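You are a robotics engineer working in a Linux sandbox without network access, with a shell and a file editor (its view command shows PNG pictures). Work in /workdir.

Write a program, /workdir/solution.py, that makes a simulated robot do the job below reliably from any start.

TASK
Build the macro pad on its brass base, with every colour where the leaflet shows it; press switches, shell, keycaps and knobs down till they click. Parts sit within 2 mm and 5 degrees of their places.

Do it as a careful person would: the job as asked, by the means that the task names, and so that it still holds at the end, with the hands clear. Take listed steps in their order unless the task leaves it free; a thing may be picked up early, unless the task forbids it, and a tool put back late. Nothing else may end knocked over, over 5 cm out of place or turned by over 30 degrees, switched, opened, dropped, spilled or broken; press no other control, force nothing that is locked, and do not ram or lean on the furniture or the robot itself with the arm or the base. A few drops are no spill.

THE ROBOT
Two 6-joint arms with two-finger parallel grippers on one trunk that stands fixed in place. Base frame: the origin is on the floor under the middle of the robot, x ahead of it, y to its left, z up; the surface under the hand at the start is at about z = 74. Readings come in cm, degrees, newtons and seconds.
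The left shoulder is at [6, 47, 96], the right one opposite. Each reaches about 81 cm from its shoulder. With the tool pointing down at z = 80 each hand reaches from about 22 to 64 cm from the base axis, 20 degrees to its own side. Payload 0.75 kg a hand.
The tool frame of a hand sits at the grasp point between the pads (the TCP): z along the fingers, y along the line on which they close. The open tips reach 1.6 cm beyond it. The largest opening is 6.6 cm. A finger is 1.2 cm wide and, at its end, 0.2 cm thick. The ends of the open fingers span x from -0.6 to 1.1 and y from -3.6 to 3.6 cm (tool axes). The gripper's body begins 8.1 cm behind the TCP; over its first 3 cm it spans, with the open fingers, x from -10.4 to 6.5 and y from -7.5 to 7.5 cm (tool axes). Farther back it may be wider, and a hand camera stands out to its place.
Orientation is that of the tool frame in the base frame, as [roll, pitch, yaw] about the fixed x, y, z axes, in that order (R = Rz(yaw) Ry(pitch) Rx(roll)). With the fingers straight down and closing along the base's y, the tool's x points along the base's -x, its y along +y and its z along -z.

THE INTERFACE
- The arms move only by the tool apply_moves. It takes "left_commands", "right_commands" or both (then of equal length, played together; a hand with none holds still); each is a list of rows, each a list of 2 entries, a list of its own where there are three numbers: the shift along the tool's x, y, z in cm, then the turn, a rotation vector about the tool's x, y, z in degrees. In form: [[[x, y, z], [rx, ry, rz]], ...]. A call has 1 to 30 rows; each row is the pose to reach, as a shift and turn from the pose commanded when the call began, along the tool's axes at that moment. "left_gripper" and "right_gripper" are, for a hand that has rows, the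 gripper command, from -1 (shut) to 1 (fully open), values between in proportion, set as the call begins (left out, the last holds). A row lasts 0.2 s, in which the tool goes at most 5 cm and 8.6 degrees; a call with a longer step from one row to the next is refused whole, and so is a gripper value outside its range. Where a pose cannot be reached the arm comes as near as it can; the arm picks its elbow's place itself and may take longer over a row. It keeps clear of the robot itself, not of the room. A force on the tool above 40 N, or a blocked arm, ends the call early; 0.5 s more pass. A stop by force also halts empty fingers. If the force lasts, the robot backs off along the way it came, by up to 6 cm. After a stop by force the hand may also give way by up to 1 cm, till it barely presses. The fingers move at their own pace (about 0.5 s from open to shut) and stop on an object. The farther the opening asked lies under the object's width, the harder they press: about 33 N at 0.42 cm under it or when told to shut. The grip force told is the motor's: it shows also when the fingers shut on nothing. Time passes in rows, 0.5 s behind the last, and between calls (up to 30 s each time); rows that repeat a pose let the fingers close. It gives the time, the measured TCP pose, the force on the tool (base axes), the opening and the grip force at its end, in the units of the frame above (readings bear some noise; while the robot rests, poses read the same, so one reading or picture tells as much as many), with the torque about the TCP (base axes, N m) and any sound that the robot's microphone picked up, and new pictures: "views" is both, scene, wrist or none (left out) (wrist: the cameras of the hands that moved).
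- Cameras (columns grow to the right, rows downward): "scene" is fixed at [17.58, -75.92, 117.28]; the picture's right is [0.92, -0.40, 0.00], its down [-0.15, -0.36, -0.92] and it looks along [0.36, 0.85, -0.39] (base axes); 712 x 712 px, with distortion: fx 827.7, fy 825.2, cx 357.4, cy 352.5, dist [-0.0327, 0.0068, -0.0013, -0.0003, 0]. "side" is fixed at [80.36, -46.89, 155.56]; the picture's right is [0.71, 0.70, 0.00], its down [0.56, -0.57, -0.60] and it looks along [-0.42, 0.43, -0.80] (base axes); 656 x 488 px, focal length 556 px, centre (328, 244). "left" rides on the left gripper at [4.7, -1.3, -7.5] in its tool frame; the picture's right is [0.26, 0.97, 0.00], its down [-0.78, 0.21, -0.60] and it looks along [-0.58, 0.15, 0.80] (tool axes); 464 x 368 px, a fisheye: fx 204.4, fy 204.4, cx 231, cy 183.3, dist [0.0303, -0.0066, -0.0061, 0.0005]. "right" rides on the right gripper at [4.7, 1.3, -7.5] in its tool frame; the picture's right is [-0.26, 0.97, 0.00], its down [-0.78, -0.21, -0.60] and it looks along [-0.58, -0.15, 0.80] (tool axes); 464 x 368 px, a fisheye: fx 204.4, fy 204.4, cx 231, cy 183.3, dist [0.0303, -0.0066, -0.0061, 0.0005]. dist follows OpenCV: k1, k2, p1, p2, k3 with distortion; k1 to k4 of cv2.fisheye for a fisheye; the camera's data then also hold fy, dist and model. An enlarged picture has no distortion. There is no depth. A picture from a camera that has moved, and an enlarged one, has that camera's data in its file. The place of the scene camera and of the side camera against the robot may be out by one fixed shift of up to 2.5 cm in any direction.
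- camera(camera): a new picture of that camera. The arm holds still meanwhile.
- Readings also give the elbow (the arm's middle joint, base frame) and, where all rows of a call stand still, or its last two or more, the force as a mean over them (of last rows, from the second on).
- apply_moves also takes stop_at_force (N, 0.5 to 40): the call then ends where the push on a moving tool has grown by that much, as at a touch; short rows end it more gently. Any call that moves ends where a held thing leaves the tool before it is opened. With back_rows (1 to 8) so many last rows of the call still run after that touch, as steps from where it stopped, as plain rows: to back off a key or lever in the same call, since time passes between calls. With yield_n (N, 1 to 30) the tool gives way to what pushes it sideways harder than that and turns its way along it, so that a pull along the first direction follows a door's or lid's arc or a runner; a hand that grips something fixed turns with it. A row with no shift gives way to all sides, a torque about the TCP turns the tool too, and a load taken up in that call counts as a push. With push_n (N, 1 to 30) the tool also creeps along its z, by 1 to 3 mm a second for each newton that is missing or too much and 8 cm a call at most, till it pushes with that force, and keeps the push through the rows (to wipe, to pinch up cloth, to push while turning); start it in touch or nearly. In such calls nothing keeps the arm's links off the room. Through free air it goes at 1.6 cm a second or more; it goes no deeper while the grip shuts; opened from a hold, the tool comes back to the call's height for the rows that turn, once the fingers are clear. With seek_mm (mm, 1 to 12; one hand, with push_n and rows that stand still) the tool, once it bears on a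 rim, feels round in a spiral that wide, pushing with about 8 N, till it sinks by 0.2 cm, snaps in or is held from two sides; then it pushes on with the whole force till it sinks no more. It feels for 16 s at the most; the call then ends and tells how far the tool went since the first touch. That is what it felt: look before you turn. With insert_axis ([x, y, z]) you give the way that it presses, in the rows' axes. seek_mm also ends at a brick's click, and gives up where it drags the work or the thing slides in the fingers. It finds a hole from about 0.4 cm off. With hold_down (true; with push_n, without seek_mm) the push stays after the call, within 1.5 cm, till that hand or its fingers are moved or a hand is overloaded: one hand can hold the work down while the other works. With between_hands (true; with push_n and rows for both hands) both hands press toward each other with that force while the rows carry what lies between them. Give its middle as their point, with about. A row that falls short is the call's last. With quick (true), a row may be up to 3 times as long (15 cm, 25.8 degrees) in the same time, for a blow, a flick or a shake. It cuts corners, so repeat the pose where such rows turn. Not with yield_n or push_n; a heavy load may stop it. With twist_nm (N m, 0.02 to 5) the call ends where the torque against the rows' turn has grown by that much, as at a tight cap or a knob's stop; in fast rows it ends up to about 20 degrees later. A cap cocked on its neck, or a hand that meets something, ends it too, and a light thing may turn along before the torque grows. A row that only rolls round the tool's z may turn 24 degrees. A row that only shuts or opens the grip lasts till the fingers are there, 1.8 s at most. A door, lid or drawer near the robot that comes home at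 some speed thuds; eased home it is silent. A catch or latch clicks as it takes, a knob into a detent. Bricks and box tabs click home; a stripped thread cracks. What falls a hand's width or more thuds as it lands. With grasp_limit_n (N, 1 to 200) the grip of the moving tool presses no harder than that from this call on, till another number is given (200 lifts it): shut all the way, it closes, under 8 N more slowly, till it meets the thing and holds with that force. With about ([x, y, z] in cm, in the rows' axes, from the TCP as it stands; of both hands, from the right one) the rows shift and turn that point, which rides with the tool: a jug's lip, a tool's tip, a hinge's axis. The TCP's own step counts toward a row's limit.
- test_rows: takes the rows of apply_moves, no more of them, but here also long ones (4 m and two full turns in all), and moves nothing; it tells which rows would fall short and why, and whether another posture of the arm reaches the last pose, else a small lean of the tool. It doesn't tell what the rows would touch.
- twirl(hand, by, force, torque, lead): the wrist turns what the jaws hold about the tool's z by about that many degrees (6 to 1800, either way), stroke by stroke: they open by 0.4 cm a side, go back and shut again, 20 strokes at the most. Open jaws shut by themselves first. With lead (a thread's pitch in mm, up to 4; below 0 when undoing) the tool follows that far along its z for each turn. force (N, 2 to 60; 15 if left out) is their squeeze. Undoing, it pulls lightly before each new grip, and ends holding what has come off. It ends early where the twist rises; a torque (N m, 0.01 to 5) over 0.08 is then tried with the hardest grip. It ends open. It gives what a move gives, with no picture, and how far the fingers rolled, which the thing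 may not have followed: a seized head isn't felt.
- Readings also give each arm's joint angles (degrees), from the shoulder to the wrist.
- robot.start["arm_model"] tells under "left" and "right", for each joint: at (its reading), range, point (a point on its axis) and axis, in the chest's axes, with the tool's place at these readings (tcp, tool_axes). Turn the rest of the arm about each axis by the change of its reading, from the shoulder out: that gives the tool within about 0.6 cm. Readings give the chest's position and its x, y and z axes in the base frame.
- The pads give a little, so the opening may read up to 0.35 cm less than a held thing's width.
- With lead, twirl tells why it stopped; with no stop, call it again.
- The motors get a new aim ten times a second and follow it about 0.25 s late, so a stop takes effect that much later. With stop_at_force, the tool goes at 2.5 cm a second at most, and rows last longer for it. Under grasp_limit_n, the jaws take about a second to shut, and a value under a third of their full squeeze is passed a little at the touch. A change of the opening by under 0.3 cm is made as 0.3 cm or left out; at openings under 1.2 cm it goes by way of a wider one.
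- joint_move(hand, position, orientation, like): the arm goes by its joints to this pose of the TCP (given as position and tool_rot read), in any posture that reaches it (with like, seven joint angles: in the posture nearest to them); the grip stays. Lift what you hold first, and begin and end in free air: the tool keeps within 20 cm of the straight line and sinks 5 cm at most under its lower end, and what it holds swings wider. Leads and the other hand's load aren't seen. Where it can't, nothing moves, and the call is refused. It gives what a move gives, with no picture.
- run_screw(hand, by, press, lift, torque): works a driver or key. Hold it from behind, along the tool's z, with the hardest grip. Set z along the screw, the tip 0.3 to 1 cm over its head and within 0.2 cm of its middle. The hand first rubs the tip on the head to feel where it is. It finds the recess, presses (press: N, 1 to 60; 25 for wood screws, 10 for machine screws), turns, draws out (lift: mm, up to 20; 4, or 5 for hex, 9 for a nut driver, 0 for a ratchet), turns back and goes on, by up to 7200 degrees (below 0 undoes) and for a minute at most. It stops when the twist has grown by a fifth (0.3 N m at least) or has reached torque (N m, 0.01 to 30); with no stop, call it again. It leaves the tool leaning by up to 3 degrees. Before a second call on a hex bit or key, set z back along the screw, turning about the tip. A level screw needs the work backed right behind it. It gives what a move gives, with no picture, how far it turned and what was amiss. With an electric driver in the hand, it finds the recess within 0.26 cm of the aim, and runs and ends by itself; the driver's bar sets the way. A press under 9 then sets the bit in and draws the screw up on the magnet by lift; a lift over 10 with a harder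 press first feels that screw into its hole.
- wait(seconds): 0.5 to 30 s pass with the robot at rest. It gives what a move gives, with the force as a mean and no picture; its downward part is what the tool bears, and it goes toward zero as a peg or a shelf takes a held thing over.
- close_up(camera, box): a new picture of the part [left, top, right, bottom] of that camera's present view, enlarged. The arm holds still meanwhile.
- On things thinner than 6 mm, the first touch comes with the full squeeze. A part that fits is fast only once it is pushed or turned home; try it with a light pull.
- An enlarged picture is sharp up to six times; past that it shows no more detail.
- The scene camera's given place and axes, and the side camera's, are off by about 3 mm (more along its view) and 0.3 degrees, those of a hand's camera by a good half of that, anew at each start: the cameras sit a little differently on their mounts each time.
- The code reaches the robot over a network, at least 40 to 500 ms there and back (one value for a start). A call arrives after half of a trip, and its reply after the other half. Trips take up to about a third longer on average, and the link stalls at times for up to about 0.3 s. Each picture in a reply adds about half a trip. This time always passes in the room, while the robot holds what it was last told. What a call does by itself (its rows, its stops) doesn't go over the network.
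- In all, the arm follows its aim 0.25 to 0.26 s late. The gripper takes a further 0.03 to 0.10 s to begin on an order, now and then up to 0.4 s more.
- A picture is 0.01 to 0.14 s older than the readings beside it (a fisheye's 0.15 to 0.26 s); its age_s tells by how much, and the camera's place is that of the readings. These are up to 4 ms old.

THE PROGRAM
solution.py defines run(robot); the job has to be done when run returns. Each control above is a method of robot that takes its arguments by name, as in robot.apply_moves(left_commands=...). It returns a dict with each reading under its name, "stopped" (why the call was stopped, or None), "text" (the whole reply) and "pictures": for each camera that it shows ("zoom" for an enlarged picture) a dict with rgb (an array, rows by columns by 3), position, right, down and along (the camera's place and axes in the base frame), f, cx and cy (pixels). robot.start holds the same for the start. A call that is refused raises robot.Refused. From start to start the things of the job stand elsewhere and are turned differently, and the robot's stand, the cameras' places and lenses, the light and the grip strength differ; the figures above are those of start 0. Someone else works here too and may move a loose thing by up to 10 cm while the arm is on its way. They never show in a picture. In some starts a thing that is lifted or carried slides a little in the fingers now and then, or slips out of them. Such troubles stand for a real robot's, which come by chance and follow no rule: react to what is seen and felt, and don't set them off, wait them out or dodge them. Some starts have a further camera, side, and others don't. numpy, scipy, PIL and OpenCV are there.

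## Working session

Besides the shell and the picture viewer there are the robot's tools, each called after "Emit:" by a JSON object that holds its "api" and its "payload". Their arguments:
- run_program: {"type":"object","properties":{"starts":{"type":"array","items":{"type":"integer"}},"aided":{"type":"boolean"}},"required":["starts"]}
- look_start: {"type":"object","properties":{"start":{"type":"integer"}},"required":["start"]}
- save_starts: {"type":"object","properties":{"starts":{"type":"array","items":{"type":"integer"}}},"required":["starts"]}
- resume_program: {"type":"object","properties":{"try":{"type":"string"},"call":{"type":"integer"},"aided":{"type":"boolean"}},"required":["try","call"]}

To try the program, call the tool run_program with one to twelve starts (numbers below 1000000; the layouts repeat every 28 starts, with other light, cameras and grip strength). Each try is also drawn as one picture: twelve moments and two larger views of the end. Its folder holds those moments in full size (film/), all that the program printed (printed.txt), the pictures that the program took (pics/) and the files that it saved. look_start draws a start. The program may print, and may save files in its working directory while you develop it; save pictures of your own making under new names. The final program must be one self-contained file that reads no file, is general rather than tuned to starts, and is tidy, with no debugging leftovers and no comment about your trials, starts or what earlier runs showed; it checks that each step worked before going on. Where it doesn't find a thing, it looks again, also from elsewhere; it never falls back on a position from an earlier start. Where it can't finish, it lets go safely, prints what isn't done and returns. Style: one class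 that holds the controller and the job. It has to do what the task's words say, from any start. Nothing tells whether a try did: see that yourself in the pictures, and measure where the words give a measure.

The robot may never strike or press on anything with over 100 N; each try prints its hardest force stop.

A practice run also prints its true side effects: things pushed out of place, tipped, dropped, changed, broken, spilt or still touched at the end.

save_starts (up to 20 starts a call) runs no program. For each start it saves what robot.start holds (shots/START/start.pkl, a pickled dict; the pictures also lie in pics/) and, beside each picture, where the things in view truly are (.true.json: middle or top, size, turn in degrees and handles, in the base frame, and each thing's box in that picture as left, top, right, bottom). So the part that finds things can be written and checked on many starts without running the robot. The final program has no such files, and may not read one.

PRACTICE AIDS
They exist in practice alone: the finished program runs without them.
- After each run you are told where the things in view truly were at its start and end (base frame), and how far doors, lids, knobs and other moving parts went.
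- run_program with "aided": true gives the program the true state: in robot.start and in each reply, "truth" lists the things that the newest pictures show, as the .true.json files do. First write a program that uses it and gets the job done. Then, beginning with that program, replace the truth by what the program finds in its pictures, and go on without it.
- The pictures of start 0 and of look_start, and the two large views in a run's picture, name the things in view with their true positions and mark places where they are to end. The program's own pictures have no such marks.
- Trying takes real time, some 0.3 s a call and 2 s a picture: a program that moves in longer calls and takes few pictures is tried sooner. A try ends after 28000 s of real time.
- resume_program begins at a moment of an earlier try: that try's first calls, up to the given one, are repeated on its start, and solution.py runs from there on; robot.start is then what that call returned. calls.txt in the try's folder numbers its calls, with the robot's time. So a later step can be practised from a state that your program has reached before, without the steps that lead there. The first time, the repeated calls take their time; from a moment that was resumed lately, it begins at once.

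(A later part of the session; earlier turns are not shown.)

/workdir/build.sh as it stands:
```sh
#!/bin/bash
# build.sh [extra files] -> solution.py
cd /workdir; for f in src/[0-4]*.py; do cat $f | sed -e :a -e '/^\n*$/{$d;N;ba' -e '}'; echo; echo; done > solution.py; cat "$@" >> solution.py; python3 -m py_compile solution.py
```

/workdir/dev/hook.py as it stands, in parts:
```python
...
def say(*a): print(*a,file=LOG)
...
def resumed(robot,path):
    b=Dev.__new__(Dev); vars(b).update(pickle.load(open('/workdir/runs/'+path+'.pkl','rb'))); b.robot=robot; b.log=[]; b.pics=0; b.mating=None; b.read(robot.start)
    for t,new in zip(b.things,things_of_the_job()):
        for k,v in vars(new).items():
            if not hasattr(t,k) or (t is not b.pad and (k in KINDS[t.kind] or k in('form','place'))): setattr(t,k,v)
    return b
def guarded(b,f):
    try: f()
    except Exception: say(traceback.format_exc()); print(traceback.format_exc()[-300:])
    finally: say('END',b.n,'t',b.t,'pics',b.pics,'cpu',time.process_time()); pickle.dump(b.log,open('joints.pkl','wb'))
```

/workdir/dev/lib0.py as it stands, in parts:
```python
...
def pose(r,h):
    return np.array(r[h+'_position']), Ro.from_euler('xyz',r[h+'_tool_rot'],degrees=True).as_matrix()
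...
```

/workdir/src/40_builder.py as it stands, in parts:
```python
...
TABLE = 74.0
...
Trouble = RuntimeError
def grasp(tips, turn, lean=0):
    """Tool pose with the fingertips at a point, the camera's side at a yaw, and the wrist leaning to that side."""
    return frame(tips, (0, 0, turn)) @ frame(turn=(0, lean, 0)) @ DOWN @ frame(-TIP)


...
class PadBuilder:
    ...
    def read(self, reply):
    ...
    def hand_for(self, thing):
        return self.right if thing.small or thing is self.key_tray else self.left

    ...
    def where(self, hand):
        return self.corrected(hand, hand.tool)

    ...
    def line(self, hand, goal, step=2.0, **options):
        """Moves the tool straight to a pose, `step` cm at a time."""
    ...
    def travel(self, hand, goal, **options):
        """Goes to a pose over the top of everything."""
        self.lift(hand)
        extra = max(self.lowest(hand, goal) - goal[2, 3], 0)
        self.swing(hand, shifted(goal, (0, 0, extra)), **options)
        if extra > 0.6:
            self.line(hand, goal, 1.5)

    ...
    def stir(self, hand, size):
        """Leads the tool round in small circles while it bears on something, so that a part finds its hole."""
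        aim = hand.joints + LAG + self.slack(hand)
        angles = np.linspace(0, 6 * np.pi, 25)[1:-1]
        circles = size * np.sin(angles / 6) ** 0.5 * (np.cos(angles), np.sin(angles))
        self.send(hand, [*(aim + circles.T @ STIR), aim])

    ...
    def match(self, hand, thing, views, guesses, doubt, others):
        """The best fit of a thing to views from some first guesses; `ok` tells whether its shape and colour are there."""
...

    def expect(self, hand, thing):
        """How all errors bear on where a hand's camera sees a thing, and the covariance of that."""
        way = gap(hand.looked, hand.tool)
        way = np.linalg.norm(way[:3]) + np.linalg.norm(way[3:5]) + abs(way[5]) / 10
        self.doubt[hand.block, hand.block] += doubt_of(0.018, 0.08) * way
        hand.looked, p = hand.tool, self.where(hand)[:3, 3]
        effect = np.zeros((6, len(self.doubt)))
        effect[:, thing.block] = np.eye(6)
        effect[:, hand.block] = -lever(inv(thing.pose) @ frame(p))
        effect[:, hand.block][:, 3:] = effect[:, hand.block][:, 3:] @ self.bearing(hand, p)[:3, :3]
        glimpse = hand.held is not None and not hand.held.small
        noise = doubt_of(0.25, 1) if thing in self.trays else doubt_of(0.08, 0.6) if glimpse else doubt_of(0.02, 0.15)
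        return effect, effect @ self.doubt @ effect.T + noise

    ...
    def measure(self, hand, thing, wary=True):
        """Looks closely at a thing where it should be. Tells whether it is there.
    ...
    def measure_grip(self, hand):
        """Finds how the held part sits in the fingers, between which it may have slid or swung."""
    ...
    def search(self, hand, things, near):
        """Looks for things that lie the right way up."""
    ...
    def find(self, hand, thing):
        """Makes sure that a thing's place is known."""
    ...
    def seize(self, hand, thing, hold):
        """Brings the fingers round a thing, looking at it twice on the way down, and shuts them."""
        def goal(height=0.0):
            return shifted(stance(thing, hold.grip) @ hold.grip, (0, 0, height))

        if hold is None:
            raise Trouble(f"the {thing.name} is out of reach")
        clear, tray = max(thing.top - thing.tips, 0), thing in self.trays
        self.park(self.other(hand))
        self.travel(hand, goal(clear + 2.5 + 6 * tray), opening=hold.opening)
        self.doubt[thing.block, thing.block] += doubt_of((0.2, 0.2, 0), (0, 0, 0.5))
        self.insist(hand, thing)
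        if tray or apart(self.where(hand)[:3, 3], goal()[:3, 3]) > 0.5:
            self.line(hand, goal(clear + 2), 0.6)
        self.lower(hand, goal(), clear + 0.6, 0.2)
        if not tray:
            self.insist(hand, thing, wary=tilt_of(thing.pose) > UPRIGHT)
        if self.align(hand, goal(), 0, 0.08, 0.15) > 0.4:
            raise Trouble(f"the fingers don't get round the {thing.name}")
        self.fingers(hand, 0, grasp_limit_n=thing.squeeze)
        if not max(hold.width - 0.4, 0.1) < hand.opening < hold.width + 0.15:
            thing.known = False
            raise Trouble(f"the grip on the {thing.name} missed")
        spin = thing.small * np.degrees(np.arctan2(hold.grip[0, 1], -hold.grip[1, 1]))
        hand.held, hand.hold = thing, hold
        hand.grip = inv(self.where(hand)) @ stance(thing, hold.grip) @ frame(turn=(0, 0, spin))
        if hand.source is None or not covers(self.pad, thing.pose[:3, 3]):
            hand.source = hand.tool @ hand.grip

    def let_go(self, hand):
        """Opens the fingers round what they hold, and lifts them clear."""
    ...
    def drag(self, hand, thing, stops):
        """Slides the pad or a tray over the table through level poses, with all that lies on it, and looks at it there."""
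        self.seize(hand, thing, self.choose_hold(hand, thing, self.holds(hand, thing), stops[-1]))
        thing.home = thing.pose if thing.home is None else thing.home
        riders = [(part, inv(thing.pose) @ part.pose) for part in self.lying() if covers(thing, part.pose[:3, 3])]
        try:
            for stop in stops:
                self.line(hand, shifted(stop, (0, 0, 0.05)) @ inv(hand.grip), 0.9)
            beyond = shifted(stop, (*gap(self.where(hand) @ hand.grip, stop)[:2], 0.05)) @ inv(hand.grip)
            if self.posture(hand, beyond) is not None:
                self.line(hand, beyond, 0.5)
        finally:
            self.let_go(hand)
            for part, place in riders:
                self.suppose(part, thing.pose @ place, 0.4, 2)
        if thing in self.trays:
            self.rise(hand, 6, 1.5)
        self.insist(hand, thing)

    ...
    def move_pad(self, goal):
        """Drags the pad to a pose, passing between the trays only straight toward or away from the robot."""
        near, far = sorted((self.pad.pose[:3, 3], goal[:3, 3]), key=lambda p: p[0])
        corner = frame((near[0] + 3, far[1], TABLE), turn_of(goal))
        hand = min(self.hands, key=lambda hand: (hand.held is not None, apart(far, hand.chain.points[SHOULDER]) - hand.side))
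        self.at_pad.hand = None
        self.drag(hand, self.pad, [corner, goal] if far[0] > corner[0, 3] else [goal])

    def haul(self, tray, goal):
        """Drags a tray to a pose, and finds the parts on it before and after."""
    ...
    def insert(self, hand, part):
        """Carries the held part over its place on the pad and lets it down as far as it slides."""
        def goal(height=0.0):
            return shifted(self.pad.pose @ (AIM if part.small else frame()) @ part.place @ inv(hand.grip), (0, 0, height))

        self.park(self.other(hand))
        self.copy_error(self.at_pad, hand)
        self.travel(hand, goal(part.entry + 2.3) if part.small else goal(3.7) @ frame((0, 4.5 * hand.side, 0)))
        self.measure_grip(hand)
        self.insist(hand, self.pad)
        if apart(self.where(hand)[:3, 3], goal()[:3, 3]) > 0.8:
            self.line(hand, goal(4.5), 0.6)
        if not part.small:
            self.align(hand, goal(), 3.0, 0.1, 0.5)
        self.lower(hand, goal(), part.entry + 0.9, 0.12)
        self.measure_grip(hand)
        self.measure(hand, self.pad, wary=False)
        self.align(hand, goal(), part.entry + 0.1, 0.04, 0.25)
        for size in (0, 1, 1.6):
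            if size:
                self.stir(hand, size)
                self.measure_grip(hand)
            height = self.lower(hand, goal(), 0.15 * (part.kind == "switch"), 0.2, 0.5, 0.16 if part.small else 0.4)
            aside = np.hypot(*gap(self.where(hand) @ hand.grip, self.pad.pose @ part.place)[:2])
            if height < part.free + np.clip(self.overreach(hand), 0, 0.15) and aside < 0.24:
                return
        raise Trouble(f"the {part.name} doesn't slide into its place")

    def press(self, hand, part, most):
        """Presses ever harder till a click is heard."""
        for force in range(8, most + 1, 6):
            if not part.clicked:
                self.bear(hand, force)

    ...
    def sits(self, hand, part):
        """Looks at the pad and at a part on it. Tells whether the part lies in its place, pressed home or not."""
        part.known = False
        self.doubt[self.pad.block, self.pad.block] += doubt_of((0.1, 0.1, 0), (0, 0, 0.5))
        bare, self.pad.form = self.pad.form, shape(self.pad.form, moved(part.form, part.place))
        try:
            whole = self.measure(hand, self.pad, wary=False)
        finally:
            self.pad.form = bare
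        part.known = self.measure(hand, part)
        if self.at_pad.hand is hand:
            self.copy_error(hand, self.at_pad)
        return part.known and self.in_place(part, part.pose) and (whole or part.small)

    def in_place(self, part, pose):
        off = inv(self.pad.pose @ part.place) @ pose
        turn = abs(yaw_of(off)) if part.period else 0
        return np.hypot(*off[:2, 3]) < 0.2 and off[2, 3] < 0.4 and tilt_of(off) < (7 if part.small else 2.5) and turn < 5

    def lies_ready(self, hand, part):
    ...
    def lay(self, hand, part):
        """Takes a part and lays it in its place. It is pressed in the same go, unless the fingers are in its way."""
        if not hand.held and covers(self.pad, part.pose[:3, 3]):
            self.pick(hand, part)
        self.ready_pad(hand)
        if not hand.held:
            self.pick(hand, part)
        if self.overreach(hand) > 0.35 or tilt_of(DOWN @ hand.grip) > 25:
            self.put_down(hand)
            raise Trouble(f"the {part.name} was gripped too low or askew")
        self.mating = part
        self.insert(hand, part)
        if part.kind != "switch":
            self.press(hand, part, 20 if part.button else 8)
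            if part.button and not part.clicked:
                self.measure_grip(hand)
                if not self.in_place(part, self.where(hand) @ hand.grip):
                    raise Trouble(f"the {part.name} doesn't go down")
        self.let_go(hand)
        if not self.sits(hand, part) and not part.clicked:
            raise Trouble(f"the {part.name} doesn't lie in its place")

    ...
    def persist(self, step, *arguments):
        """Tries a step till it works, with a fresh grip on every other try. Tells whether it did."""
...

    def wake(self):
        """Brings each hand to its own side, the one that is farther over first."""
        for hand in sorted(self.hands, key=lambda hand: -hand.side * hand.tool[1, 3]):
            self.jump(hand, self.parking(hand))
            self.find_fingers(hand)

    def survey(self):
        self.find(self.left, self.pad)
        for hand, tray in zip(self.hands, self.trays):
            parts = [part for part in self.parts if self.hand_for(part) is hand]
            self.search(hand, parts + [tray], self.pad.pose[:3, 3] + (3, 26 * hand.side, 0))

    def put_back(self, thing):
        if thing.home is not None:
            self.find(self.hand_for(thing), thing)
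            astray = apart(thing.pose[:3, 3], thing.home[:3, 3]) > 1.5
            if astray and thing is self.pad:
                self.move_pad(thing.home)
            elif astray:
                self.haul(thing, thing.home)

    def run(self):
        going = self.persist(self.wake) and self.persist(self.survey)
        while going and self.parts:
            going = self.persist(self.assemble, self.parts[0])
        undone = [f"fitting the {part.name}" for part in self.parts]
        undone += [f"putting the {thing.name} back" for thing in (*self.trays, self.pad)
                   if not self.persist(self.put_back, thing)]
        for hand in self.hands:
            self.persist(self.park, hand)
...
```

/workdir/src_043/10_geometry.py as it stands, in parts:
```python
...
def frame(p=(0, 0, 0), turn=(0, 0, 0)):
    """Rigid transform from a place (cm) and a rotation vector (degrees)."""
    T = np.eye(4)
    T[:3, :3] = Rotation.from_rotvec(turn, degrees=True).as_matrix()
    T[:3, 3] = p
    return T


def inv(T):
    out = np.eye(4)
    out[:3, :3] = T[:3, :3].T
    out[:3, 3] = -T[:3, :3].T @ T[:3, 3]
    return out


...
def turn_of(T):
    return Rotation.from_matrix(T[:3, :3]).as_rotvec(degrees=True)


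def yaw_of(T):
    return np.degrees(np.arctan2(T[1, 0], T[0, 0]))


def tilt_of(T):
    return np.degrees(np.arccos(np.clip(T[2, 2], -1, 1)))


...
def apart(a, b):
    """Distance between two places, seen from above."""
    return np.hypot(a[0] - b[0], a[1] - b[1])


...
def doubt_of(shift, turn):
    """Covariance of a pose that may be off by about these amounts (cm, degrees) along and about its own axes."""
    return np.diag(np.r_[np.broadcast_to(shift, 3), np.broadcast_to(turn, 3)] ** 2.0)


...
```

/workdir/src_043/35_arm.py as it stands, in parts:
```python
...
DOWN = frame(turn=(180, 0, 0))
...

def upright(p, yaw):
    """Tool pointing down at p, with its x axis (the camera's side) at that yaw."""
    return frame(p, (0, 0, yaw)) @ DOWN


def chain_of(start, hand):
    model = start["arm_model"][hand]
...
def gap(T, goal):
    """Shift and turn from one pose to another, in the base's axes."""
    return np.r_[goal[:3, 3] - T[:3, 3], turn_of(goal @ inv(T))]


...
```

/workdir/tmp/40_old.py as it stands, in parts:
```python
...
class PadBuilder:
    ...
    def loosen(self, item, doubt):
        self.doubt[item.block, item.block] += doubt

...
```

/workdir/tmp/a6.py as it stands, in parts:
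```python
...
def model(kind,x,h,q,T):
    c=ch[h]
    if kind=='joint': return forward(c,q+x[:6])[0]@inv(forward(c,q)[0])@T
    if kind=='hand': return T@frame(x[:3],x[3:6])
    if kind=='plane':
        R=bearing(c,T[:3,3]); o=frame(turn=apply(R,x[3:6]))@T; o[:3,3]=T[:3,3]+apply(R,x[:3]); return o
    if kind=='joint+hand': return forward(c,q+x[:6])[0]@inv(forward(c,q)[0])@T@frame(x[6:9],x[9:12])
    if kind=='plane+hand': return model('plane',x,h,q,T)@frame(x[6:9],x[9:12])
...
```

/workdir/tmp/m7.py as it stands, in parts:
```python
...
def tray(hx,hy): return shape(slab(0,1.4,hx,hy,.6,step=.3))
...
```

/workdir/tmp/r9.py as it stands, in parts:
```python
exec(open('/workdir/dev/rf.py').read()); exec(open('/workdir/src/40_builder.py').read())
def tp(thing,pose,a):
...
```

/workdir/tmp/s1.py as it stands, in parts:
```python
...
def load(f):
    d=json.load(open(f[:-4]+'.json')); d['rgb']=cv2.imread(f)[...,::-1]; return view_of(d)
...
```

```bash
cd /workdir && python3 - <<'E'
p='src/40_builder.py'; s=open(p).read()
def rep(a,b):
    global s
    assert s.count(a)==1,a
    s=s.replace(a,b)
rep('''                self.stir(hand, size)
                self.measure_grip(hand)
''','''                self.stir(hand, size)
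                self.measure_grip(hand)
                self.loosen(self.pad, 0.25, 1.2)
                if part.small:
                    self.measure(hand, self.pad, wary=False)
''')
rep('''        self.doubt[self.pad.block, self.pad.block] += doubt_of((0.1, 0.1, 0), (0, 0, 0.5))
''','''        self.loosen(self.pad, 0.15, 0.7)
''')
rep('''        self.doubt[thing.block, thing.block] += doubt_of((0.2, 0.2, 0), (0, 0, 0.5))
''','''        self.loosen(thing, 0.2, 0.5)
''')
rep('''    def expect(self, hand, thing):
''','''    def loosen(self, thing, shift, turn):
        """Allows for a thing having slid by about these amounts."""
        self.doubt[thing.block, thing.block] += doubt_of((shift, shift, 0), (0, 0, turn))

    def expect(self, hand, thing):
''')
rep('''            self.press(hand, part, 20 if part.button else 8)
            if part.button and not part.clicked:
                self.measure_grip(hand)
                if not self.in_place(part, self.where(hand) @ hand.grip):
                    raise Trouble(f"the {part.name} doesn't go down")
''','''            self.press(hand, part, 20 if part.button else 8)
        if part.button and not part.clicked:
            self.measure_grip(hand)
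            if not self.in_place(part, self.where(hand) @ hand.grip, 0.26):
                raise Trouble(f"the {part.name} doesn't go down")
''')
rep('''    def in_place(self, part, pose):
        off = inv(self.pad.pose @ part.place) @ pose
        turn = abs(yaw_of(off)) if part.period else 0
        return np.hypot(*off[:2, 3]) < 0.2 and off[2, 3] < 0.4 and tilt_of(off) < (7 if part.small else 2.5) and turn < 5
''','''    def in_place(self, part, pose, within=0.2):
        off = inv(self.pad.pose @ part.place) @ pose
        straight = tilt_of(off) < (7 if part.small else 2.5) and (abs(yaw_of(off)) < 5 or not part.period)
        return straight and np.hypot(*off[:2, 3]) < within and off[2, 3] < 0.45
''')
rep('''        finally:
            self.let_go(hand)
            for part, place in riders:
''','''        finally:
            thing.known = False
            self.let_go(hand)
            for part, place in riders:
''')
rep('''            self.search(hand, parts + [tray], self.pad.pose[:3, 3] + (3, 26 * hand.side, 0))
''','''            self.search(hand, parts + [tray], self.pad.pose[:3, 3] + (3, 26 * hand.side, 0))
            tray.home = tray.pose
''')
rep('''    def put_back(self, thing):
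        if thing.home is not None:
            self.find(self.hand_for(thing), thing)
            astray = apart(thing.pose[:3, 3], thing.home[:3, 3]) > 1.5
            if astray and thing is self.pad:
                self.move_pad(thing.home)
            elif astray:
                self.haul(thing, thing.home)
''','''    def put_back(self, thing):
        """Sees to it that the pad or a tray stands where it was found."""
        def astray():
            off = inv(thing.home) @ thing.pose
            return np.hypot(*off[:2, 3]) > 2.5 or abs(yaw_of(off)) > 15

        if thing.home is None:
            return
        thing.known &= thing is self.pad
        self.find(self.hand_for(thing), thing)
        if astray() and thing is self.pad:
            self.move_pad(thing.home)
        elif astray():
            self.haul(thing, thing.home)
        if astray():
            raise Trouble(f"the {thing.name} isn't back in its place")
''')
rep('''def upright(''' if 0 else '''    def wake(self):''','''    def wake(self):''')
open(p,'w').write(s)
p='src/35_arm.py'; s=open(p).read()
rep('''def upright(p, yaw):
    """Tool pointing down at p, with its x axis (the camera's side) at that yaw."""
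    return frame(p, (0, 0, yaw)) @ DOWN


''','')
open(p,'w').write(s)
E
grep -n "upright(" src/*.py dev/*.py | head; cat > tmp/e2.py <<'E'
def run(robot):
    b=resumed(robot,'043_start244/state_643')
    def f():
        b.persist(b.assemble,b.parts[0])
    guarded(b,f)
E
./build.sh dev/hook.py tmp/e2.py
```

```text
(no output)
```

Emit:
{"api": "resume_program", "payload": {"try": "043_start244", "call": 643, "aided": true}}

```text
start 244: the program ran to its end; ended at 1299 s after 123 calls; force stops 1, the hardest at 40 N; side effects: none; picture: runs/046_start244/film.png
truly, at the start (base frame, cm): green pad board middle [55.0, 31.5, 76.4], turned -90.0 degrees; silver pad plate middle [63.1, 31.5, 75.4], turned -90.0 degrees; cream pad shell middle [45.8, 27.3, 76.2], turned -69.0 degrees; teal pad switch middle [56.5, -25.7, 75.8], turned -90.0 degrees; orange pad switch middle [56.5, -13.1, 75.8], turned -90.0 degrees; purple pad switch middle [56.5, -29.9, 75.8], turned -90.0 degrees; pink pad switch middle [56.5, -17.3, 75.8], turned -90.0 degrees; white pad switch middle [56.5, -21.5, 75.8], turned -90.0 degrees; red pad keycap middle [51.5, -17.1, 75.0], turned -90.0 degrees; yellow pad keycap middle [51.5, -30.3, 75.0], turned -90.0 degrees; green pad keycap middle [51.5, -21.5, 75.0], turned -90.0 degrees; blue pad keycap middle [51.5, -12.7, 75.0], turned -90.0 degrees; grey pad keycap middle [51.5, -25.9, 75.0], turned -90.0 degrees; gold pad knob middle [46.5, -25.0, 75.1], turned -90.0 degrees; silver pad knob middle [46.5, -18.0, 75.1], turned -90.0 degrees; brass pad base middle [49.0, 5.0, 75.1], turned -90.0 degrees
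truly, at the end (base frame, cm): green pad board middle [27.9, 11.9, 76.7], turned -77.0 degrees; silver pad plate middle [27.9, 11.9, 76.0], turned -77.0 degrees; cream pad shell middle [27.8, 11.9, 75.9], turned -77.0 degrees; teal pad switch middle [26.5, 18.1, 76.3], turned -77.0 degrees; orange pad switch middle [26.9, 16.3, 76.3], turned -77.0 degrees; purple pad switch middle [27.3, 14.4, 76.3], turned -77.0 degrees; pink pad switch middle [27.7, 12.6, 76.3], turned -77.0 degrees; white pad switch middle [28.1, 10.7, 76.3], turned -77.0 degrees; red pad keycap middle [20.1, -0.3, 74.9], turned 94.0 degrees; yellow pad keycap middle [47.3, -33.8, 75.0], turned -90.0 degrees; green pad keycap middle [47.3, -25.0, 75.0], turned -90.0 degrees; blue pad keycap middle [47.2, -16.2, 75.0], turned -90.0 degrees; grey pad keycap middle [47.3, -29.4, 75.0], turned -90.0 degrees; gold pad knob middle [42.3, -28.5, 75.1], turned -90.0 degrees; silver pad knob middle [42.3, -21.5, 75.1], turned -90.0 degrees; black case parts tray middle [51.6, 31.3, 74.7], turned -89.0 degrees
Try 1: the red keycap isn't where it was.
Try 2: stopped in row 4 (right hand): the force on the tool passed its limit at 40 N (the readings are from after the stop); the commanded pose is now the measured one.
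Try 3: the red keycap isn't where it was.
Try 4: the fingers don't get round the red keycap.
Try 5: the red keycap isn't where it was.
  return _methods._mean(a, axis=axis, dtype=dtype,
  ret = um.true_divide(
    slices_having_nans = np.isnan(arr[-1, ...])
                                  ~~~^^^^^^^^^
IndexError: index -1 is out of bounds for axis 0 with size 0
```

```bash
cd /workdir
sed -e 's/^ *//' -e 's/  */ /g' runs/046_start244/log.txt | grep -v "MOVED.*\(switch\|board\|plate\|shell\)" | cut -c1-165 | head -100
```

```text
== assemble red keycap: call 643 t 1000
[643] > assemble red keycap
[643] > lies_ready right red keycap
[643] > track_down right red keycap [28.03 3.52 78.76]
[643] > look_out right [28.03 3.52 74. ]
[645] > look_out right [19.97 -0.51 74. ]
[648] v180 examine red keycap [ 20.45 -0.45 74.65 136.59 -0.44 177.18] d [-0. 0. -0. -0.05 -0.01 -0.01] 0.66 e86 0.1s 
[648] > ready_pad right
[648] > fetch right red keycap
[648] > seize right red keycap hold [-0.29 0. 0.65 0. 72.6 0. ] cost -0.06
[652] v181 measure red keycap [ 20.46 -0.5 74.79 138.71 4.49 -179.47] d [ 0. -0.05 0.13 0.72 -0.27 0.16] 0.64 e103 0.1s 
[652] v182 measure red keycap [ 20.46 -0.51 74.81 139.33 6.2 -178.34] d [-0. -0. 0.02 0.25 -0.01 0.06] 0.64 e103 0.4s 
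err [ 0.34 -0.2 0.98 -273.81] tilt 102.7/102 hand [-0.17 -0.23 -0.38 -0.86 -0.71 2.13]
[660] lower 5 (np.float64(1.5550000000000002), 0.2) [ 15.36 -18.79 34.01 92.47 -7.65 -112.38] [ 1.7 2.2 -0.2] 3.17
[660] v183 measure red keycap [ 20.44 -0.5 74.78 138.34 3.97 -179.81] d [0. 0. 0. 0. 0. 0.] 0.00 e0 0.0s NO
[660] v184 measure red keycap [ 20.44 -0.5 74.78 138.34 3.97 -179.81] d [0. 0. 0. 0. 0. 0.] 0.00 e0 0.0s NO
[660] TROUBLE in seize: the red keycap isn't where it was
[660] > recover
== assemble red keycap: call 660 t 1054
[660] > assemble red keycap
[660] > lies_ready right red keycap
[660] > track_down right red keycap [20.44 -0.5 74.78]
[660] > look_out right [20.44 -0.5 74. ]
[662] > look_out right [29.54 -1.02 74. ]
[666] v185 examine red keycap [ 27.3 -1.72 77.37 -18.08 62.57 -144.13] d [-0.01 -0.01 0.02 -0.14 -0.04 0.03] 0.60 e38 0.1s 
[666] v186 examine purple switch [ 28.59 -1.43 75.68 1.53 1.19 -83.46] d [-0.14 -0.05 0.02 1.51 1.13 0.65] 0.50 e43 0.1s NO
[666] v187 examine pink switch [ 28.59 -1.43 75.68 1.53 1.19 -83.46] d [-0.14 -0.05 0.02 1.51 1.13 0.65] 0.50 e43 0.1s 
[666] > look_out right [29.15 3.01 74. ]
[670] v188 examine red keycap [ 27.31 1.43 77.43 21.75 -178.39 96.95] d [-0. -0. 0.01 0.02 -0.01 0.13] 0.49 e44 0.2s NO
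[670] > look_out right [30. 6. 74.]
[672] > look_out right [ 30. -10. 74.]
[675] > look_out right [19.21 0.53 74. ]
[678] > look_out right [43. 6. 74.]
[681] > look_out right [ 43. -10. 74.]
[684] > look_out right [ 30. -25. 74.]
[687] > look_out right [ 43. -25. 74.]
[690] > look_out right [55. 6. 74.]
MOVED 691 brass pad base [28.9, -2.5, 75.1] -84.0 -> [28.0, 9.5, 75.1] -84.0 tilt 0 [74.0, 76.2]
MOVED 692 brass pad base [28.0, 9.5, 75.1] -84.0 -> [27.8, 11.9, 75.1] -77.0 tilt 0 [74.0, 76.2]
STOPPED 692 stopped in row 4 (right hand): the force on the tool passed its limit at 40 N (the readings are from after the stop); the commanded pose is now the measu
[692] TROUBLE in look_out: stopped in row 4 (right hand): the force on the tool passed its limit at 40 N (the readings are from after the stop); the commanded pose i
[692] > recover
== assemble red keycap: call 696 t 1117
[696] > assemble red keycap
[696] > lies_ready right red keycap
[696] > track_down right red keycap [20.44 -0.5 74.78]
[696] > look_out right [20.44 -0.5 74. ]
[699] > look_out right [19.53 -0.5 74. ]
[702] v189 examine red keycap [ 20.44 -0.44 74.58 135.45 -2.91 175.46] d [ 0. 0. -0.01 -0.05 -0.02 -0.02] 0.66 e85 0.0s 
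[702] > ready_pad right
[702] > fetch right red keycap
[702] > seize right red keycap hold [-0.29 0. 0.65 0. 72.41 0. ] cost -0.05
[706] v190 measure red keycap [ 20.44 -0.47 74.67 137.09 0.39 177.72] d [-0. -0.03 0.09 0.45 -0.42 0.19] 0.67 e109 0.1s 
[706] v191 measure red keycap [ 20.44 -0.47 74.68 137.43 1.17 178.24] d [-0. -0. 0. 0.1 -0.07 0.06] 0.67 e109 0.5s 
err [ 0.31 -0.17 0.87 83.5 ] tilt 102.5/102 hand [-0.17 -0.23 -0.38 -0.57 -0.6 2.16]
[713] lower 4 (np.float64(1.5550000000000002), 0.2) [ 16.79 0.01 6.12 56.17 22. -115.69] [-1.1 -2.3 1.5] 2.96
[713] v192 measure red keycap [ 20.41 -0.47 74.67 136.59 0.13 177.5 ] d [0. 0. 0. 0. 0. 0.] 0.00 e0 0.0s NO
[713] v193 measure red keycap [ 20.41 -0.47 74.67 136.59 0.13 177.5 ] d [0. 0. 0. 0. 0. 0.] 0.00 e0 0.0s NO
[713] TROUBLE in seize: the red keycap isn't where it was
[713] > recover
== assemble red keycap: call 718 t 1178
[718] > assemble red keycap
[718] > lies_ready right red keycap
[718] > track_down right red keycap [20.41 -0.47 74.67]
[718] > look_out right [20.41 -0.47 74. ]
[724] > look_out right [30. 6. 74.]
[730] > look_out right [27.4 13.15 74. ]
[733] v194 examine red keycap [ 27.67 13.25 75.29 175.17 37.02 11.94] d [-0. -0. 0. -0.07 -0.05 -0.11] 0.47 e71 0.2s NO
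[733] > look_out right [ 30. -10. 74.]
[738] > look_out right [19.73 -0.12 74. ]
[741] v195 examine red keycap [ 20.39 -0.39 74.62 134.76 -4.31 174.34] d [-0. 0. -0. -0.02 -0. 0. ] 0.68 e101 0.1s 
[741] > ready_pad right
[741] > fetch right red keycap
[741] > seize right red keycap hold [-0.29 0. 0.65 0. 72.48 0. ] cost -0.05
[745] v196 measure red keycap [ 20.43 -0.46 74.83 135.14 -4.42 174.63] d [ 0.04 -0.07 0.21 0.19 0.09 -0.51] 0.76 e64 0.1s 
[745] v197 measure red keycap [ 20.44 -0.41 74.76 130.76 -11.52 168.98] d [ 0.01 0.05 -0.07 -1.19 0.72 0.24] 0.77 e65 0.4s 
err [ 0.3 -0.22 0.95 78.91] tilt 102.7/102 hand [-0.19 -0.22 -0.41 -1.05 -0.18 2.75]
[751] lower 2 (np.float64(1.5550000000000002), 0.2) [ 2.58 0.86 6.09 19.89 14.29 -62.25] [ 0.6 -3.9 0.3] 2.98
[752] v198 measure red keycap [ 20.47 -0.54 74.73 139.48 6.48 -178.38] d [ 0.07 -0.02 -0.03 1.91 -0.56 0.42] 0.58 e61 0.2s 
[752] v199 measure red keycap [ 20.47 -0.54 74.73 140.31 8.91 -176.78] d [ 0. -0. -0. 0.37 0.03 0.06] 0.59 e62 0.6s 
err [ 0.28 -0.26 0.98 83.44] tilt 102.6/102 hand [-0.19 -0.15 -0.38 -0.64 0.82 2.43]
[754] lower 2 (0, 0.08) [ 2.59 1. 6.1 18.82 14.39 -62.88] [-0.1 -2.8 0.9] 2.99
[754] TROUBLE in seize: the fingers don't get round the red keycap
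[754] > recover
== assemble red keycap: call 755 t 1268
[755] > assemble red keycap
[755] > lies_ready right red keycap
[755] > ready_pad right
[755] > fetch right red keycap
[755] > seize right red keycap hold [-0.29 0. 0.65 -0. 72.58 0. ] cost -0.06
[758] v200 measure red keycap [ 20.38 -0.56 74.78 136.57 0.19 177.44] d [0. 0. 0. 0. 0. 0.] 0.00 e0 0.0s NO
[758] v201 measure red keycap [ 20.38 -0.56 74.78 136.57 0.19 177.44] d [0. 0. 0. 0. 0. 0.] 0.00 e0 0.0s NO
[758] TROUBLE in seize: the red keycap isn't where it was
[758] > recover
== assemble red keycap: call 758 t 1283
[758] > assemble red keycap
[758] > lies_ready right red keycap
[758] > track_down right red keycap [20.38 -0.56 74.78]
[758] > look_out right [20.38 -0.56 74. ]
[760] > look_out right [30. 6. 74.]
```

```bash
cd /workdir && cat > tmp/j2.py <<'E'
exec(open('/workdir/dev/rf.py').read())
run=sorted(glob.glob(f'/workdir/runs/*{sys.argv[1]}*'))[-1]; h=int(sys.argv[2]); a,b=map(int,sys.argv[3:5])
J=pickle.load(open(run+'/joints.pkl','rb'))
for k in range(0,len(J)-1):
    n=J[k][0]
    if a<=n<=b:
        q,f,T,C0=J[k][2][h]; C=J[k+1][2][h][3]
        print(n,J[k][1][:5],'p',T[:3,3].round(1),'q',q.round(),'cmd-meas',gap(T,C).round(1),f.round())
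E
python3 -W ignore tmp/j2.py 046_start244 1 644 666; python3 -W ignore tmp/j2.py 046_start244 1 702 716; python3 -W ignore tmp/j2.py 046_start244 1 741 758; python3 - <<'E'
import pickle
s=pickle.load(open('/workdir/shots/0/start.pkl','rb')); print(s['arm_model']['right']['range'])
E
```

```text
644 apply p [27.8 -0.  98.6] q [65. 26. 67.  1. 77.  0.] cmd-meas [ 0.  -0.2  2.5  2.5 -1.1 -0.4] [3. 5. 1.]
646 apply p [21.5  0.1 85.2] q [71. 29. 89.  1. 52. -0.] cmd-meas [-0.1  0.1  0.1  0.2 -0.2  0.3] [0. 1. 1.]
649 apply p [21.2 -0.3 85. ] q [73. 29. 89. -3. 53. -9.] cmd-meas [ -2.2   0.   -1.8 -33.6 -24.5  93.8] [-1. -4.  0.]
650 apply p [21.7  0.9 82.7] q [72. 32. 91.  1. 45.  5.] cmd-meas [ -2.4  -1.1  -2.2 -33.4 -24.7  94. ] [-0. -4. -0.]
651 apply p [21.9  1.9 82. ] q [73. 36. 84. -3. 52. -9.] cmd-meas [ -2.9  -2.   -2.5 -33.3 -24.5  93.7] [-0. -4.  1.]
653 apply p [22.9 -1.2 82.6] q [ 69.  25. 108.   5.  22.  49.] cmd-meas [ -1.9   2.7  -1.  -33.5 -24.6  93.8] [-2. -4.  0.]
654 apply p [22.4 -0.2 82.8] q [71. 31. 92. -3. 46.  7.] cmd-meas [ -3.    1.   -1.1 -32.7 -24.2  94.2] [-0. -2. -1.]
655 apply p [22.2  0.7 83.4] q [73. 33. 86. -6. 53. -6.] cmd-meas [ -3.2  -0.2  -2.3 -33.4 -24.4  93.5] [ 0. -2.  1.]
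656 apply p [20.8  2.  82. ] q [72. 35. 86.  6. 50. -3.] cmd-meas [ -1.1  -4.8  -4.6 -34.5 -14.7  76.7] [-1. -1.  2.]
657 apply p [24.8  1.6 80.8] q [65. 38. 84. 12. 48. -6.] cmd-meas [ -3.2  -0.9  -4.9 -34.5 -14.8  77.3] [-2. -2.  0.]
658 apply p [31.  -0.7 80.3] q [61. 38. 85.  3. 45.  3.] cmd-meas [ -6.2   7.3  -4.1 -33.9 -14.7  77.4] [-1.  1. -0.]
659 apply p [36.9 -1.5 82.2] q [ 60.  38.  83. -16.  43.  19.] cmd-meas [-11.   14.1  -5.2 -33.9 -14.9  77.3] [-1. -2.  1.]
660 apply p [ 34.3 -19.2 109.9] q [ 65.  -7. 104. -49.  70.  42.] cmd-meas [ -8.4  34.5   0.7 -33.5 -14.9  77.5] [ 2.  2. -0.]
661 apply p [ 16.6 -11.   98.9] q [ 82. -14. 128. -28.  34. 113.] cmd-meas [  4.1   7.4   0.1 -34.5 -14.7  77.6] [-1. -3.  1.]
663 apply p [ 13.7 -10.   99.2] q [ 96.  -9. 125. -51.  48. 175.] cmd-meas [ 16.6   9.2 -12.2 -48.7 -14.9  94.1] [ 1. -3.  1.]
664 apply p [14.4 -9.7 98.2] q [ 94.  -9. 128. -56.  43. 175.] cmd-meas [ 16.9   9.2 -12.4 -49.3 -15.1  94.3] [-1. -0.  2.]
703 apply p [20.7 -0.4 85.1] q [73. 29. 90. -3. 53. -8.] cmd-meas [ -1.8   0.   -1.9 -33.7 -24.8  94.5] [-1. -4. -0.]
704 apply p [21.3  0.9 82.8] q [72. 31. 92.  1. 44.  6.] cmd-meas [ -2.1  -1.   -2.4 -34.1 -25.   94.6] [-1. -4.  1.]
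705 apply p [21.5  1.8 82.1] q [73. 36. 84. -4. 52. -7.] cmd-meas [ -2.6  -2.   -2.7 -33.9 -24.7  94.3] [-1. -5.  1.]
707 apply p [22.4 -1.1 82.9] q [ 70.  24. 108.   3.  22.  52.] cmd-meas [ -1.6   2.7  -1.3 -33.8 -24.8  94.1] [-1. -3.  0.]
708 apply p [22.   0.4 82.4] q [72. 32. 91. -2. 45.  8.] cmd-meas [ -2.6   0.2  -1.5 -33.3 -24.5  94.7] [-0. -2. -0.]
709 apply p [22.   0.8 83.4] q [73. 33. 86. -6. 53. -5.] cmd-meas [ -3.1  -0.3  -2.4 -33.5 -24.8  94.6] [-1. -5. -0.]
710 apply p [20.5  1.9 82.3] q [72. 35. 85.  5. 51. -3.] cmd-meas [ -1.2  -4.8  -5.  -34.7 -13.7  76.9] [-0. -3.  1.]
711 apply p [24.4  2.1 80.9] q [66. 38. 83. 11. 49. -6.] cmd-meas [ -3.5  -1.5  -5.5 -35.  -14.1  77.4] [-2. -3.  0.]
712 apply p [30.3  0.4 80.7] q [62. 38. 83.  3. 46.  1.] cmd-meas [ -6.5   5.6  -5.4 -35.  -13.9  77.3] [2. 0. 0.]
713 apply p [35.7 -0.3 81.9] q [ 61.  38.  82. -13.  43.  15.] cmd-meas [-10.7  11.7  -6.4 -35.  -14.3  77.5] [-1. -2.  2.]
714 apply p [ 26.  -14.8  78.6] q [ 67.  19. 133. -81.  16. 175.] cmd-meas [ 10.   14.8   4.6 -33.7 -14.   77.8] [ 1.  2. -3.]
715 apply p [ 26.  -14.7  78.6] q [ 67.  19. 133. -82.  16. 176.] cmd-meas [ 10.   14.8   4.5 -34.  -14.   77.7] [ 1.  3. -2.]
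716 apply p [ 25.9 -14.7  78.6] q [ 67.  19. 133. -82.  16. 177.] cmd-meas [ 0.6  0.7  6.2  2.6 -1.4 -0.2] [ 2.  2. -1.]
742 apply p [22.4 -1.2 82.4] q [70. 32. 91.  1. 50. -1.] cmd-meas [ -3.5   1.    0.8 -34.9 -25.9 107.1] [-0.  1.  1.]
743 apply p [21.4 -3.2 78.8] q [ 70.  27. 115.   5.  12.  71.] cmd-meas [ -1.3   2.8   1.7 -45.2 -32.4 143.4] [ 2.  3. -2.]
744 apply p [22.1 -4.3 80.2] q [ 68.  27. 106.   6.  33.  31.] cmd-meas [ -3.2   4.9   1.3 -45.3 -32.7 143.6] [-1. -1. -2.]
746 apply p [21.2 -3.3 79.7] q [ 71.  26. 114.   3.  16.  77.] cmd-meas [  0.7  -0.1   0.8 -18.  -12.8  58.9] [ 2.  3. -2.]
747 apply p [21.9 -1.4 81.5] q [70. 29. 98.  4. 39. 23.] cmd-meas [ -1.2  -0.6  -1.4 -20.2 -13.3  59. ] [-0. -4.  0.]
748 apply p [22.2  0.5 81.4] q [ 74.  38.  82.  -9.  58. -16.] cmd-meas [ -2.8  -1.4  -2.1 -20.  -13.5  58.9] [-2. -4. -0.]
749 apply p [23.2  0.5 82.1] q [ 76.  39.  79. -18.  62. -33.] cmd-meas [ -4.2   0.   -0.9 -18.4 -12.7  59.1] [-0. -0. -2.]
750 apply p [21.5  0.5 81.9] q [ 77.  39.  79. -14.  63. -32.] cmd-meas [ -3.3  -7.5  -5.4 -26.9  -5.8  47.4] [ 0. -1.  0.]
751 apply p [21.5  0.4 81.9] q [ 77.  39.  79. -14.  64. -32.] cmd-meas [ -3.8 -10.9  -7.7 -33.2  -1.6  47.3] [ 1. -4.  0.]
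753 apply p [21.5  0.5 82. ] q [ 77.  39.  79. -14.  63. -32.] cmd-meas [ -4.2 -14.1 -10.4 -37.1   1.   48.8] [ 0. -4. -0.]
754 apply p [21.5  0.5 82. ] q [ 77.  39.  79. -14.  63. -32.] cmd-meas [ -4.5 -18.1 -12.3 -42.9   4.2  49.4] [-0. -3.  1.]
755 apply p [ 31.2  -3.8 102.6] q [ 66.   8.  94. -21.  48.  16.] cmd-meas [ -9.6   4.8 -17.2 -40.7   3.6  49.5] [ 1.  3. -1.]
756 apply p [ 29.7  -4.6 104.5] q [ 75.   9.  93. -43.  60.  -9.] cmd-meas [ -8.9   4.6 -18.1 -43.4   3.7  49.8] [-1. -4. -0.]
757 apply p [ 29.5  -1.7 102.8] q [ 76.  16.  85. -42.  64. -28.] cmd-meas [-10.5   1.6 -19.3 -43.2   3.8  49.6] [-1. -3. -2.]
758 apply p [ 30.6   0.6 100.2] q [ 75.  21.  82. -43.  61. -27.] cmd-meas [-11.7  -0.5 -20.4 -43.1   3.8  49.5] [-1. -5. -0.]
[[-175.0, 175.0], [-104.0, 70.0], [0.0, 0.0], [2.0, 178.0], [-175.0, 175.0], [-105.0, 126.0], [-175.0, 175.0]]
```

```bash
cd /workdir
cat > tmp/e4.py <<'E'
def run(robot):
    b=resumed(robot,'043_start244/state_643')
    def f():
        h=b.right; b.travel(h,grasp((30,-3,TABLE+9),-90),opening=3.0)
        def test(goal):
            T=inv(h.command)@goal
            r=robot.test_rows(right_commands=[[T[:3,3].tolist(),turn_of(T).tolist()]]); return r
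        r=test(grasp((26,-3,TABLE+1),-90)); print(list(r)); print(r['text'][:500])
        r=test(grasp((17,-3,TABLE+1),-90)); print(r['text'][:900])
        for turn in (-90,0,180,-135,-45):
            for lean in (0,-30,30):
                out=[]
                for x in np.arange(28,11,-2):
                    t=test(grasp((x,-3,TABLE+1),turn,lean))['text']; say(turn,lean,x,t[:400].replace('\n',' | '))
    guarded(b,f)
E
./build.sh dev/hook.py tmp/e4.py
```

```text
(no output)
```

Emit:
{"api": "resume_program", "payload": {"try": "043_start244", "call": 643, "aided": true}}

```text
start 244: the program ran to its end; ended at 1020 s after 138 calls; force stops 0; side effects: none; picture: runs/047_start244/film.png
truly, at the start (base frame, cm): green pad board middle [55.0, 31.5, 76.4], turned -90.0 degrees; silver pad plate middle [63.1, 31.5, 75.4], turned -90.0 degrees; cream pad shell middle [45.8, 27.3, 76.2], turned -69.0 degrees; teal pad switch middle [56.5, -25.7, 75.8], turned -90.0 degrees; orange pad switch middle [56.5, -13.1, 75.8], turned -90.0 degrees; purple pad switch middle [56.5, -29.9, 75.8], turned -90.0 degrees; pink pad switch middle [56.5, -17.3, 75.8], turned -90.0 degrees; white pad switch middle [56.5, -21.5, 75.8], turned -90.0 degrees; red pad keycap middle [51.5, -17.1, 75.0], turned -90.0 degrees; yellow pad keycap middle [51.5, -30.3, 75.0], turned -90.0 degrees; green pad keycap middle [51.5, -21.5, 75.0], turned -90.0 degrees; blue pad keycap middle [51.5, -12.7, 75.0], turned -90.0 degrees; grey pad keycap middle [51.5, -25.9, 75.0], turned -90.0 degrees; gold pad knob middle [46.5, -25.0, 75.1], turned -90.0 degrees; silver pad knob middle [46.5, -18.0, 75.1], turned -90.0 degrees; brass pad base middle [49.0,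 5.0, 75.1], turned -90.0 degrees
truly, at the end (base frame, cm): green pad board middle [29.0, -2.5, 76.7], turned -84.0 degrees; silver pad plate middle [29.0, -2.5, 76.0], turned -84.0 degrees; cream pad shell middle [28.9, -2.5, 75.9], turned -84.0 degrees; teal pad switch middle [28.3, 3.9, 76.3], turned -84.0 degrees; orange pad switch middle [28.5, 2.0, 76.3], turned -84.0 degrees; purple pad switch middle [28.7, 0.1, 76.3], turned -84.0 degrees; pink pad switch middle [28.9, -1.8, 76.3], turned -84.0 degrees; white pad switch middle [29.1, -3.7, 76.3], turned -84.0 degrees; red pad keycap middle [20.1, -0.3, 74.9], turned 94.0 degrees; yellow pad keycap middle [47.3, -33.8, 75.0], turned -90.0 degrees; green pad keycap middle [47.3, -25.0, 75.0], turned -90.0 degrees; blue pad keycap middle [47.2, -16.2, 75.0], turned -90.0 degrees; grey pad keycap middle [47.3, -29.4, 75.0], turned -90.0 degrees; gold pad knob middle [42.3, -28.5, 75.1], turned -90.0 degrees; silver pad knob middle [42.3, -21.5, 75.1], turned -90.0 degrees; brass pad base middle [28.9, -2.5, 75.1], turned -84.0 degrees
['stopped', 'text', 'every row is in reach', 'truth', 'pictures']
every row is in reach
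right hand would fall short: row 1 (row 1: the arm would meet the robot's body; short by 6.0 cm and 1.0 degrees; no clear posture reaches the last pose from here)
```

```bash
cd /workdir && python3 - <<'E'
import re,collections
R=collections.defaultdict(list)
for l in open('runs/047_start244/log.txt'):
    m=re.match(r'(-?\d+) (-?\d+) (\d+) (.*)',l)
    if m:
        s=re.search(r'short by (\S+) cm and (\S+) deg',m.group(4))
        R[m.group(1),m.group(2)].append(f'{m.group(3)}:'+('ok' if not s else ('B' if 'body' in m.group(4) else 'r')+s.group(1)+'/'+s.group(2).split('.')[0]))
for k,v in R.items(): print(k,' '.join(v))
E
grep -v "every row" runs/047_start244/log.txt | cut -d' ' -f4- | sed -e 's/[0-9.]\+/N/g' | sort | uniq -c | cut -c1-250
```

```text
('-90', '0') 28:ok 26:ok 24:ok 22:ok 20:B2.8/1 18:B5.1/1 16:B7.0/1 14:B8.7/2 12:B10.5/1
('-90', '-30') 28:ok 26:ok 24:B2.0/5 22:B2.2/5 20:B3.0/6 18:B5.3/10 16:B7.2/13 14:B9.0/15 12:B10.8/16
('-90', '30') 28:ok 26:ok 24:B1.6/3 22:B1.9/4 20:B3.1/6 18:B5.4/9 16:B7.2/11 14:B9.1/13 12:B10.7/14
('0', '0') 28:ok 26:ok 24:ok 22:ok 20:B2.5/15 18:B5.1/27 16:B7.1/36 14:B9.0/41 12:B10.8/46
('0', '-30') 28:B3.0/24 26:B3.2/24 24:B3.5/24 22:B4.4/28 20:B6.2/37 18:B7.8/42 16:B9.3/46 14:B10.8/49 12:B12.4/52
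('0', '30') 28:ok 26:ok 24:ok 22:ok 20:ok 18:ok 16:B3.7/20 14:B6.8/33 12:B9.2/41
('180', '0') 28:ok 26:ok 24:ok 22:ok 20:B0.6/3 18:B4.3/23 16:B6.2/30 14:B8.2/37 12:B10.1/42
('180', '-30') 28:ok 26:ok 24:ok 22:ok 20:ok 18:ok 16:B3.5/19 14:B6.0/29 12:B8.6/39
('180', '30') 28:ok 26:B2.8/21 24:B3.5/25 22:B3.9/25 20:B5.7/34 18:B7.0/37 16:B8.5/41 14:B10.0/45 12:B11.6/48
('-135', '0') 28:ok 26:ok 24:ok 22:B0.7/2 20:B3.5/10 18:B5.2/14 16:B7.0/17 14:B8.7/19 12:B10.6/21
('-135', '-30') 28:r0.4/2 26:ok 24:ok 22:ok 20:B0.7/2 18:B3.5/12 16:B5.7/17 14:B7.8/21 12:B9.7/25
('-135', '30') 28:ok 26:B1.7/7 24:B2.4/9 22:B3.6/13 20:B5.5/18 18:B6.8/21 16:B8.3/23 14:B9.9/25 12:B11.5/26
('-45', '0') 28:ok 26:ok 24:ok 22:B1.5/5 20:B3.9/12 18:B5.8/16 16:B7.4/19 14:B9.2/22 12:B10.9/24
('-45', '-30') 28:B2.3/11 26:B3.1/14 24:B3.3/14 22:B4.0/15 20:B5.7/20 18:B7.3/23 16:B8.8/26 14:B10.3/28 12:B12.0/30
('-45', '30') 28:ok 26:ok 24:ok 22:ok 20:B0.7/2 18:B4.0/13 16:B6.1/19 14:B8.1/23 12:B9.9/25
      1 N pics N cpu N
      1 right hand would fall short: row N (row N: joint N at its end (N is at the shoulder); short by N cm and N degrees; no clear posture reaches the last pose from here; it does with the tool turned by [N, -N, -N] degrees about the base axes)
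     67 right hand would fall short: row N (row N: the arm would meet the robot's body; short by N cm and N degrees; no clear posture reaches the last pose from here)
      1 right hand would fall short: row N (row N: the arm would meet the robot's body; short by N cm and N degrees; no clear posture reaches the last pose from here; it does with the tool turned by [-N, N, -N] degrees about the base axes)
      9 right hand would fall short: row N (row N: the arm would meet the robot's body; short by N cm and N degrees; no clear posture reaches the last pose from here; it does with the tool turned by [-N, N, N] degrees about the base axes)
      4 right hand would fall short: row N (row N: the arm would meet the robot's body; short by N cm and N degrees; no clear posture reaches the last pose from here; it does with the tool turned by [N, N, -N] degrees about the base axes)
     10 right hand would fall short: row N (row N: the arm would meet the robot's body; short by N cm and N degrees; no clear posture reaches the last pose from here; it does with the tool turned by [N, N, N] degrees about the base axes)
```

```bash
cd /workdir
cat > tmp/e4.py <<'E'
def run(robot):
    b=resumed(robot,'043_start244/state_643')
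    def f():
        h=b.right; b.travel(h,grasp((25,-3,TABLE+8),-90),opening=3.0)
        inner=b.call
        def call(c,**k):
            r=inner(c,**k); t=r['text']; print('>>',[k for k in r if 'left' not in k and 'right' not in k],r['stopped'],'|'.join(l for l in t.split('\n') if not l.startswith(('left','right_','chest','t:')))[:420]); return r
        b.call=call
        for x in (19,25):
            b.line(h,grasp((x,-3,TABLE+8),-90)); print(x,h.tool[:3,3],gap(h.tool,h.command))
    guarded(b,f)
E
./build.sh dev/hook.py tmp/e4.py
```

```text
(no output)
```

Emit:
{"api": "resume_program", "payload": {"try": "043_start244", "call": 643, "aided": true}}

```text
start 244: the program ran to its end; ended at 1007 s after 3 calls; force stops 0; side effects: none; picture: runs/048_start244/film.png
truly, at the start (base frame, cm): green pad board middle [55.0, 31.5, 76.4], turned -90.0 degrees; silver pad plate middle [63.1, 31.5, 75.4], turned -90.0 degrees; cream pad shell middle [45.8, 27.3, 76.2], turned -69.0 degrees; teal pad switch middle [56.5, -25.7, 75.8], turned -90.0 degrees; orange pad switch middle [56.5, -13.1, 75.8], turned -90.0 degrees; purple pad switch middle [56.5, -29.9, 75.8], turned -90.0 degrees; pink pad switch middle [56.5, -17.3, 75.8], turned -90.0 degrees; white pad switch middle [56.5, -21.5, 75.8], turned -90.0 degrees; red pad keycap middle [51.5, -17.1, 75.0], turned -90.0 degrees; yellow pad keycap middle [51.5, -30.3, 75.0], turned -90.0 degrees; green pad keycap middle [51.5, -21.5, 75.0], turned -90.0 degrees; blue pad keycap middle [51.5, -12.7, 75.0], turned -90.0 degrees; grey pad keycap middle [51.5, -25.9, 75.0], turned -90.0 degrees; gold pad knob middle [46.5, -25.0, 75.1], turned -90.0 degrees; silver pad knob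 middle [46.5, -18.0, 75.1], turned -90.0 degrees; brass pad base middle [49.0, 5.0, 75.1], turned -90.0 degrees
truly, at the end (base frame, cm): green pad board middle [29.0, -2.5, 76.7], turned -84.0 degrees; silver pad plate middle [29.0, -2.5, 76.0], turned -84.0 degrees; cream pad shell middle [28.9, -2.5, 75.9], turned -84.0 degrees; teal pad switch middle [28.3, 3.9, 76.3], turned -84.0 degrees; orange pad switch middle [28.5, 2.0, 76.3], turned -84.0 degrees; purple pad switch middle [28.7, 0.1, 76.3], turned -84.0 degrees; pink pad switch middle [28.9, -1.8, 76.3], turned -84.0 degrees; white pad switch middle [29.1, -3.7, 76.3], turned -84.0 degrees; red pad keycap middle [20.1, -0.3, 74.9], turned 94.0 degrees; yellow pad keycap middle [47.3, -33.8, 75.0], turned -90.0 degrees; green pad keycap middle [47.3, -25.0, 75.0], turned -90.0 degrees; blue pad keycap middle [47.2, -16.2, 75.0], turned -90.0 degrees; grey pad keycap middle [47.3, -29.4, 75.0], turned -90.0 degrees; gold pad knob middle [42.3, -28.5, 75.1], turned -90.0 degrees; silver pad knob middle [42.3, -21.5, 75.1], turned -90.0 degrees; brass pad base middle [28.9, -2.5, 75.1], turned -84.0 degrees
>> ['stopped', 'text', 't', 'chest position', 'chest axes', 'truth', 'pictures'] None right joints allow a turn about the tool's z of: [190.0, -160.0]
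19 [19.43 -2.33 84.08] [-0.16  0.57  2.08  2.34 -0.57  0.12]
>> ['stopped', 'text', 't', 'chest position', 'chest axes', 'truth', 'pictures'] None right joints allow a turn about the tool's z of: [190.0, -150.0]
25 [25.17 -2.52 83.96] [ 0.25  0.38  0.49  0.55 -0.32  0.07]
```

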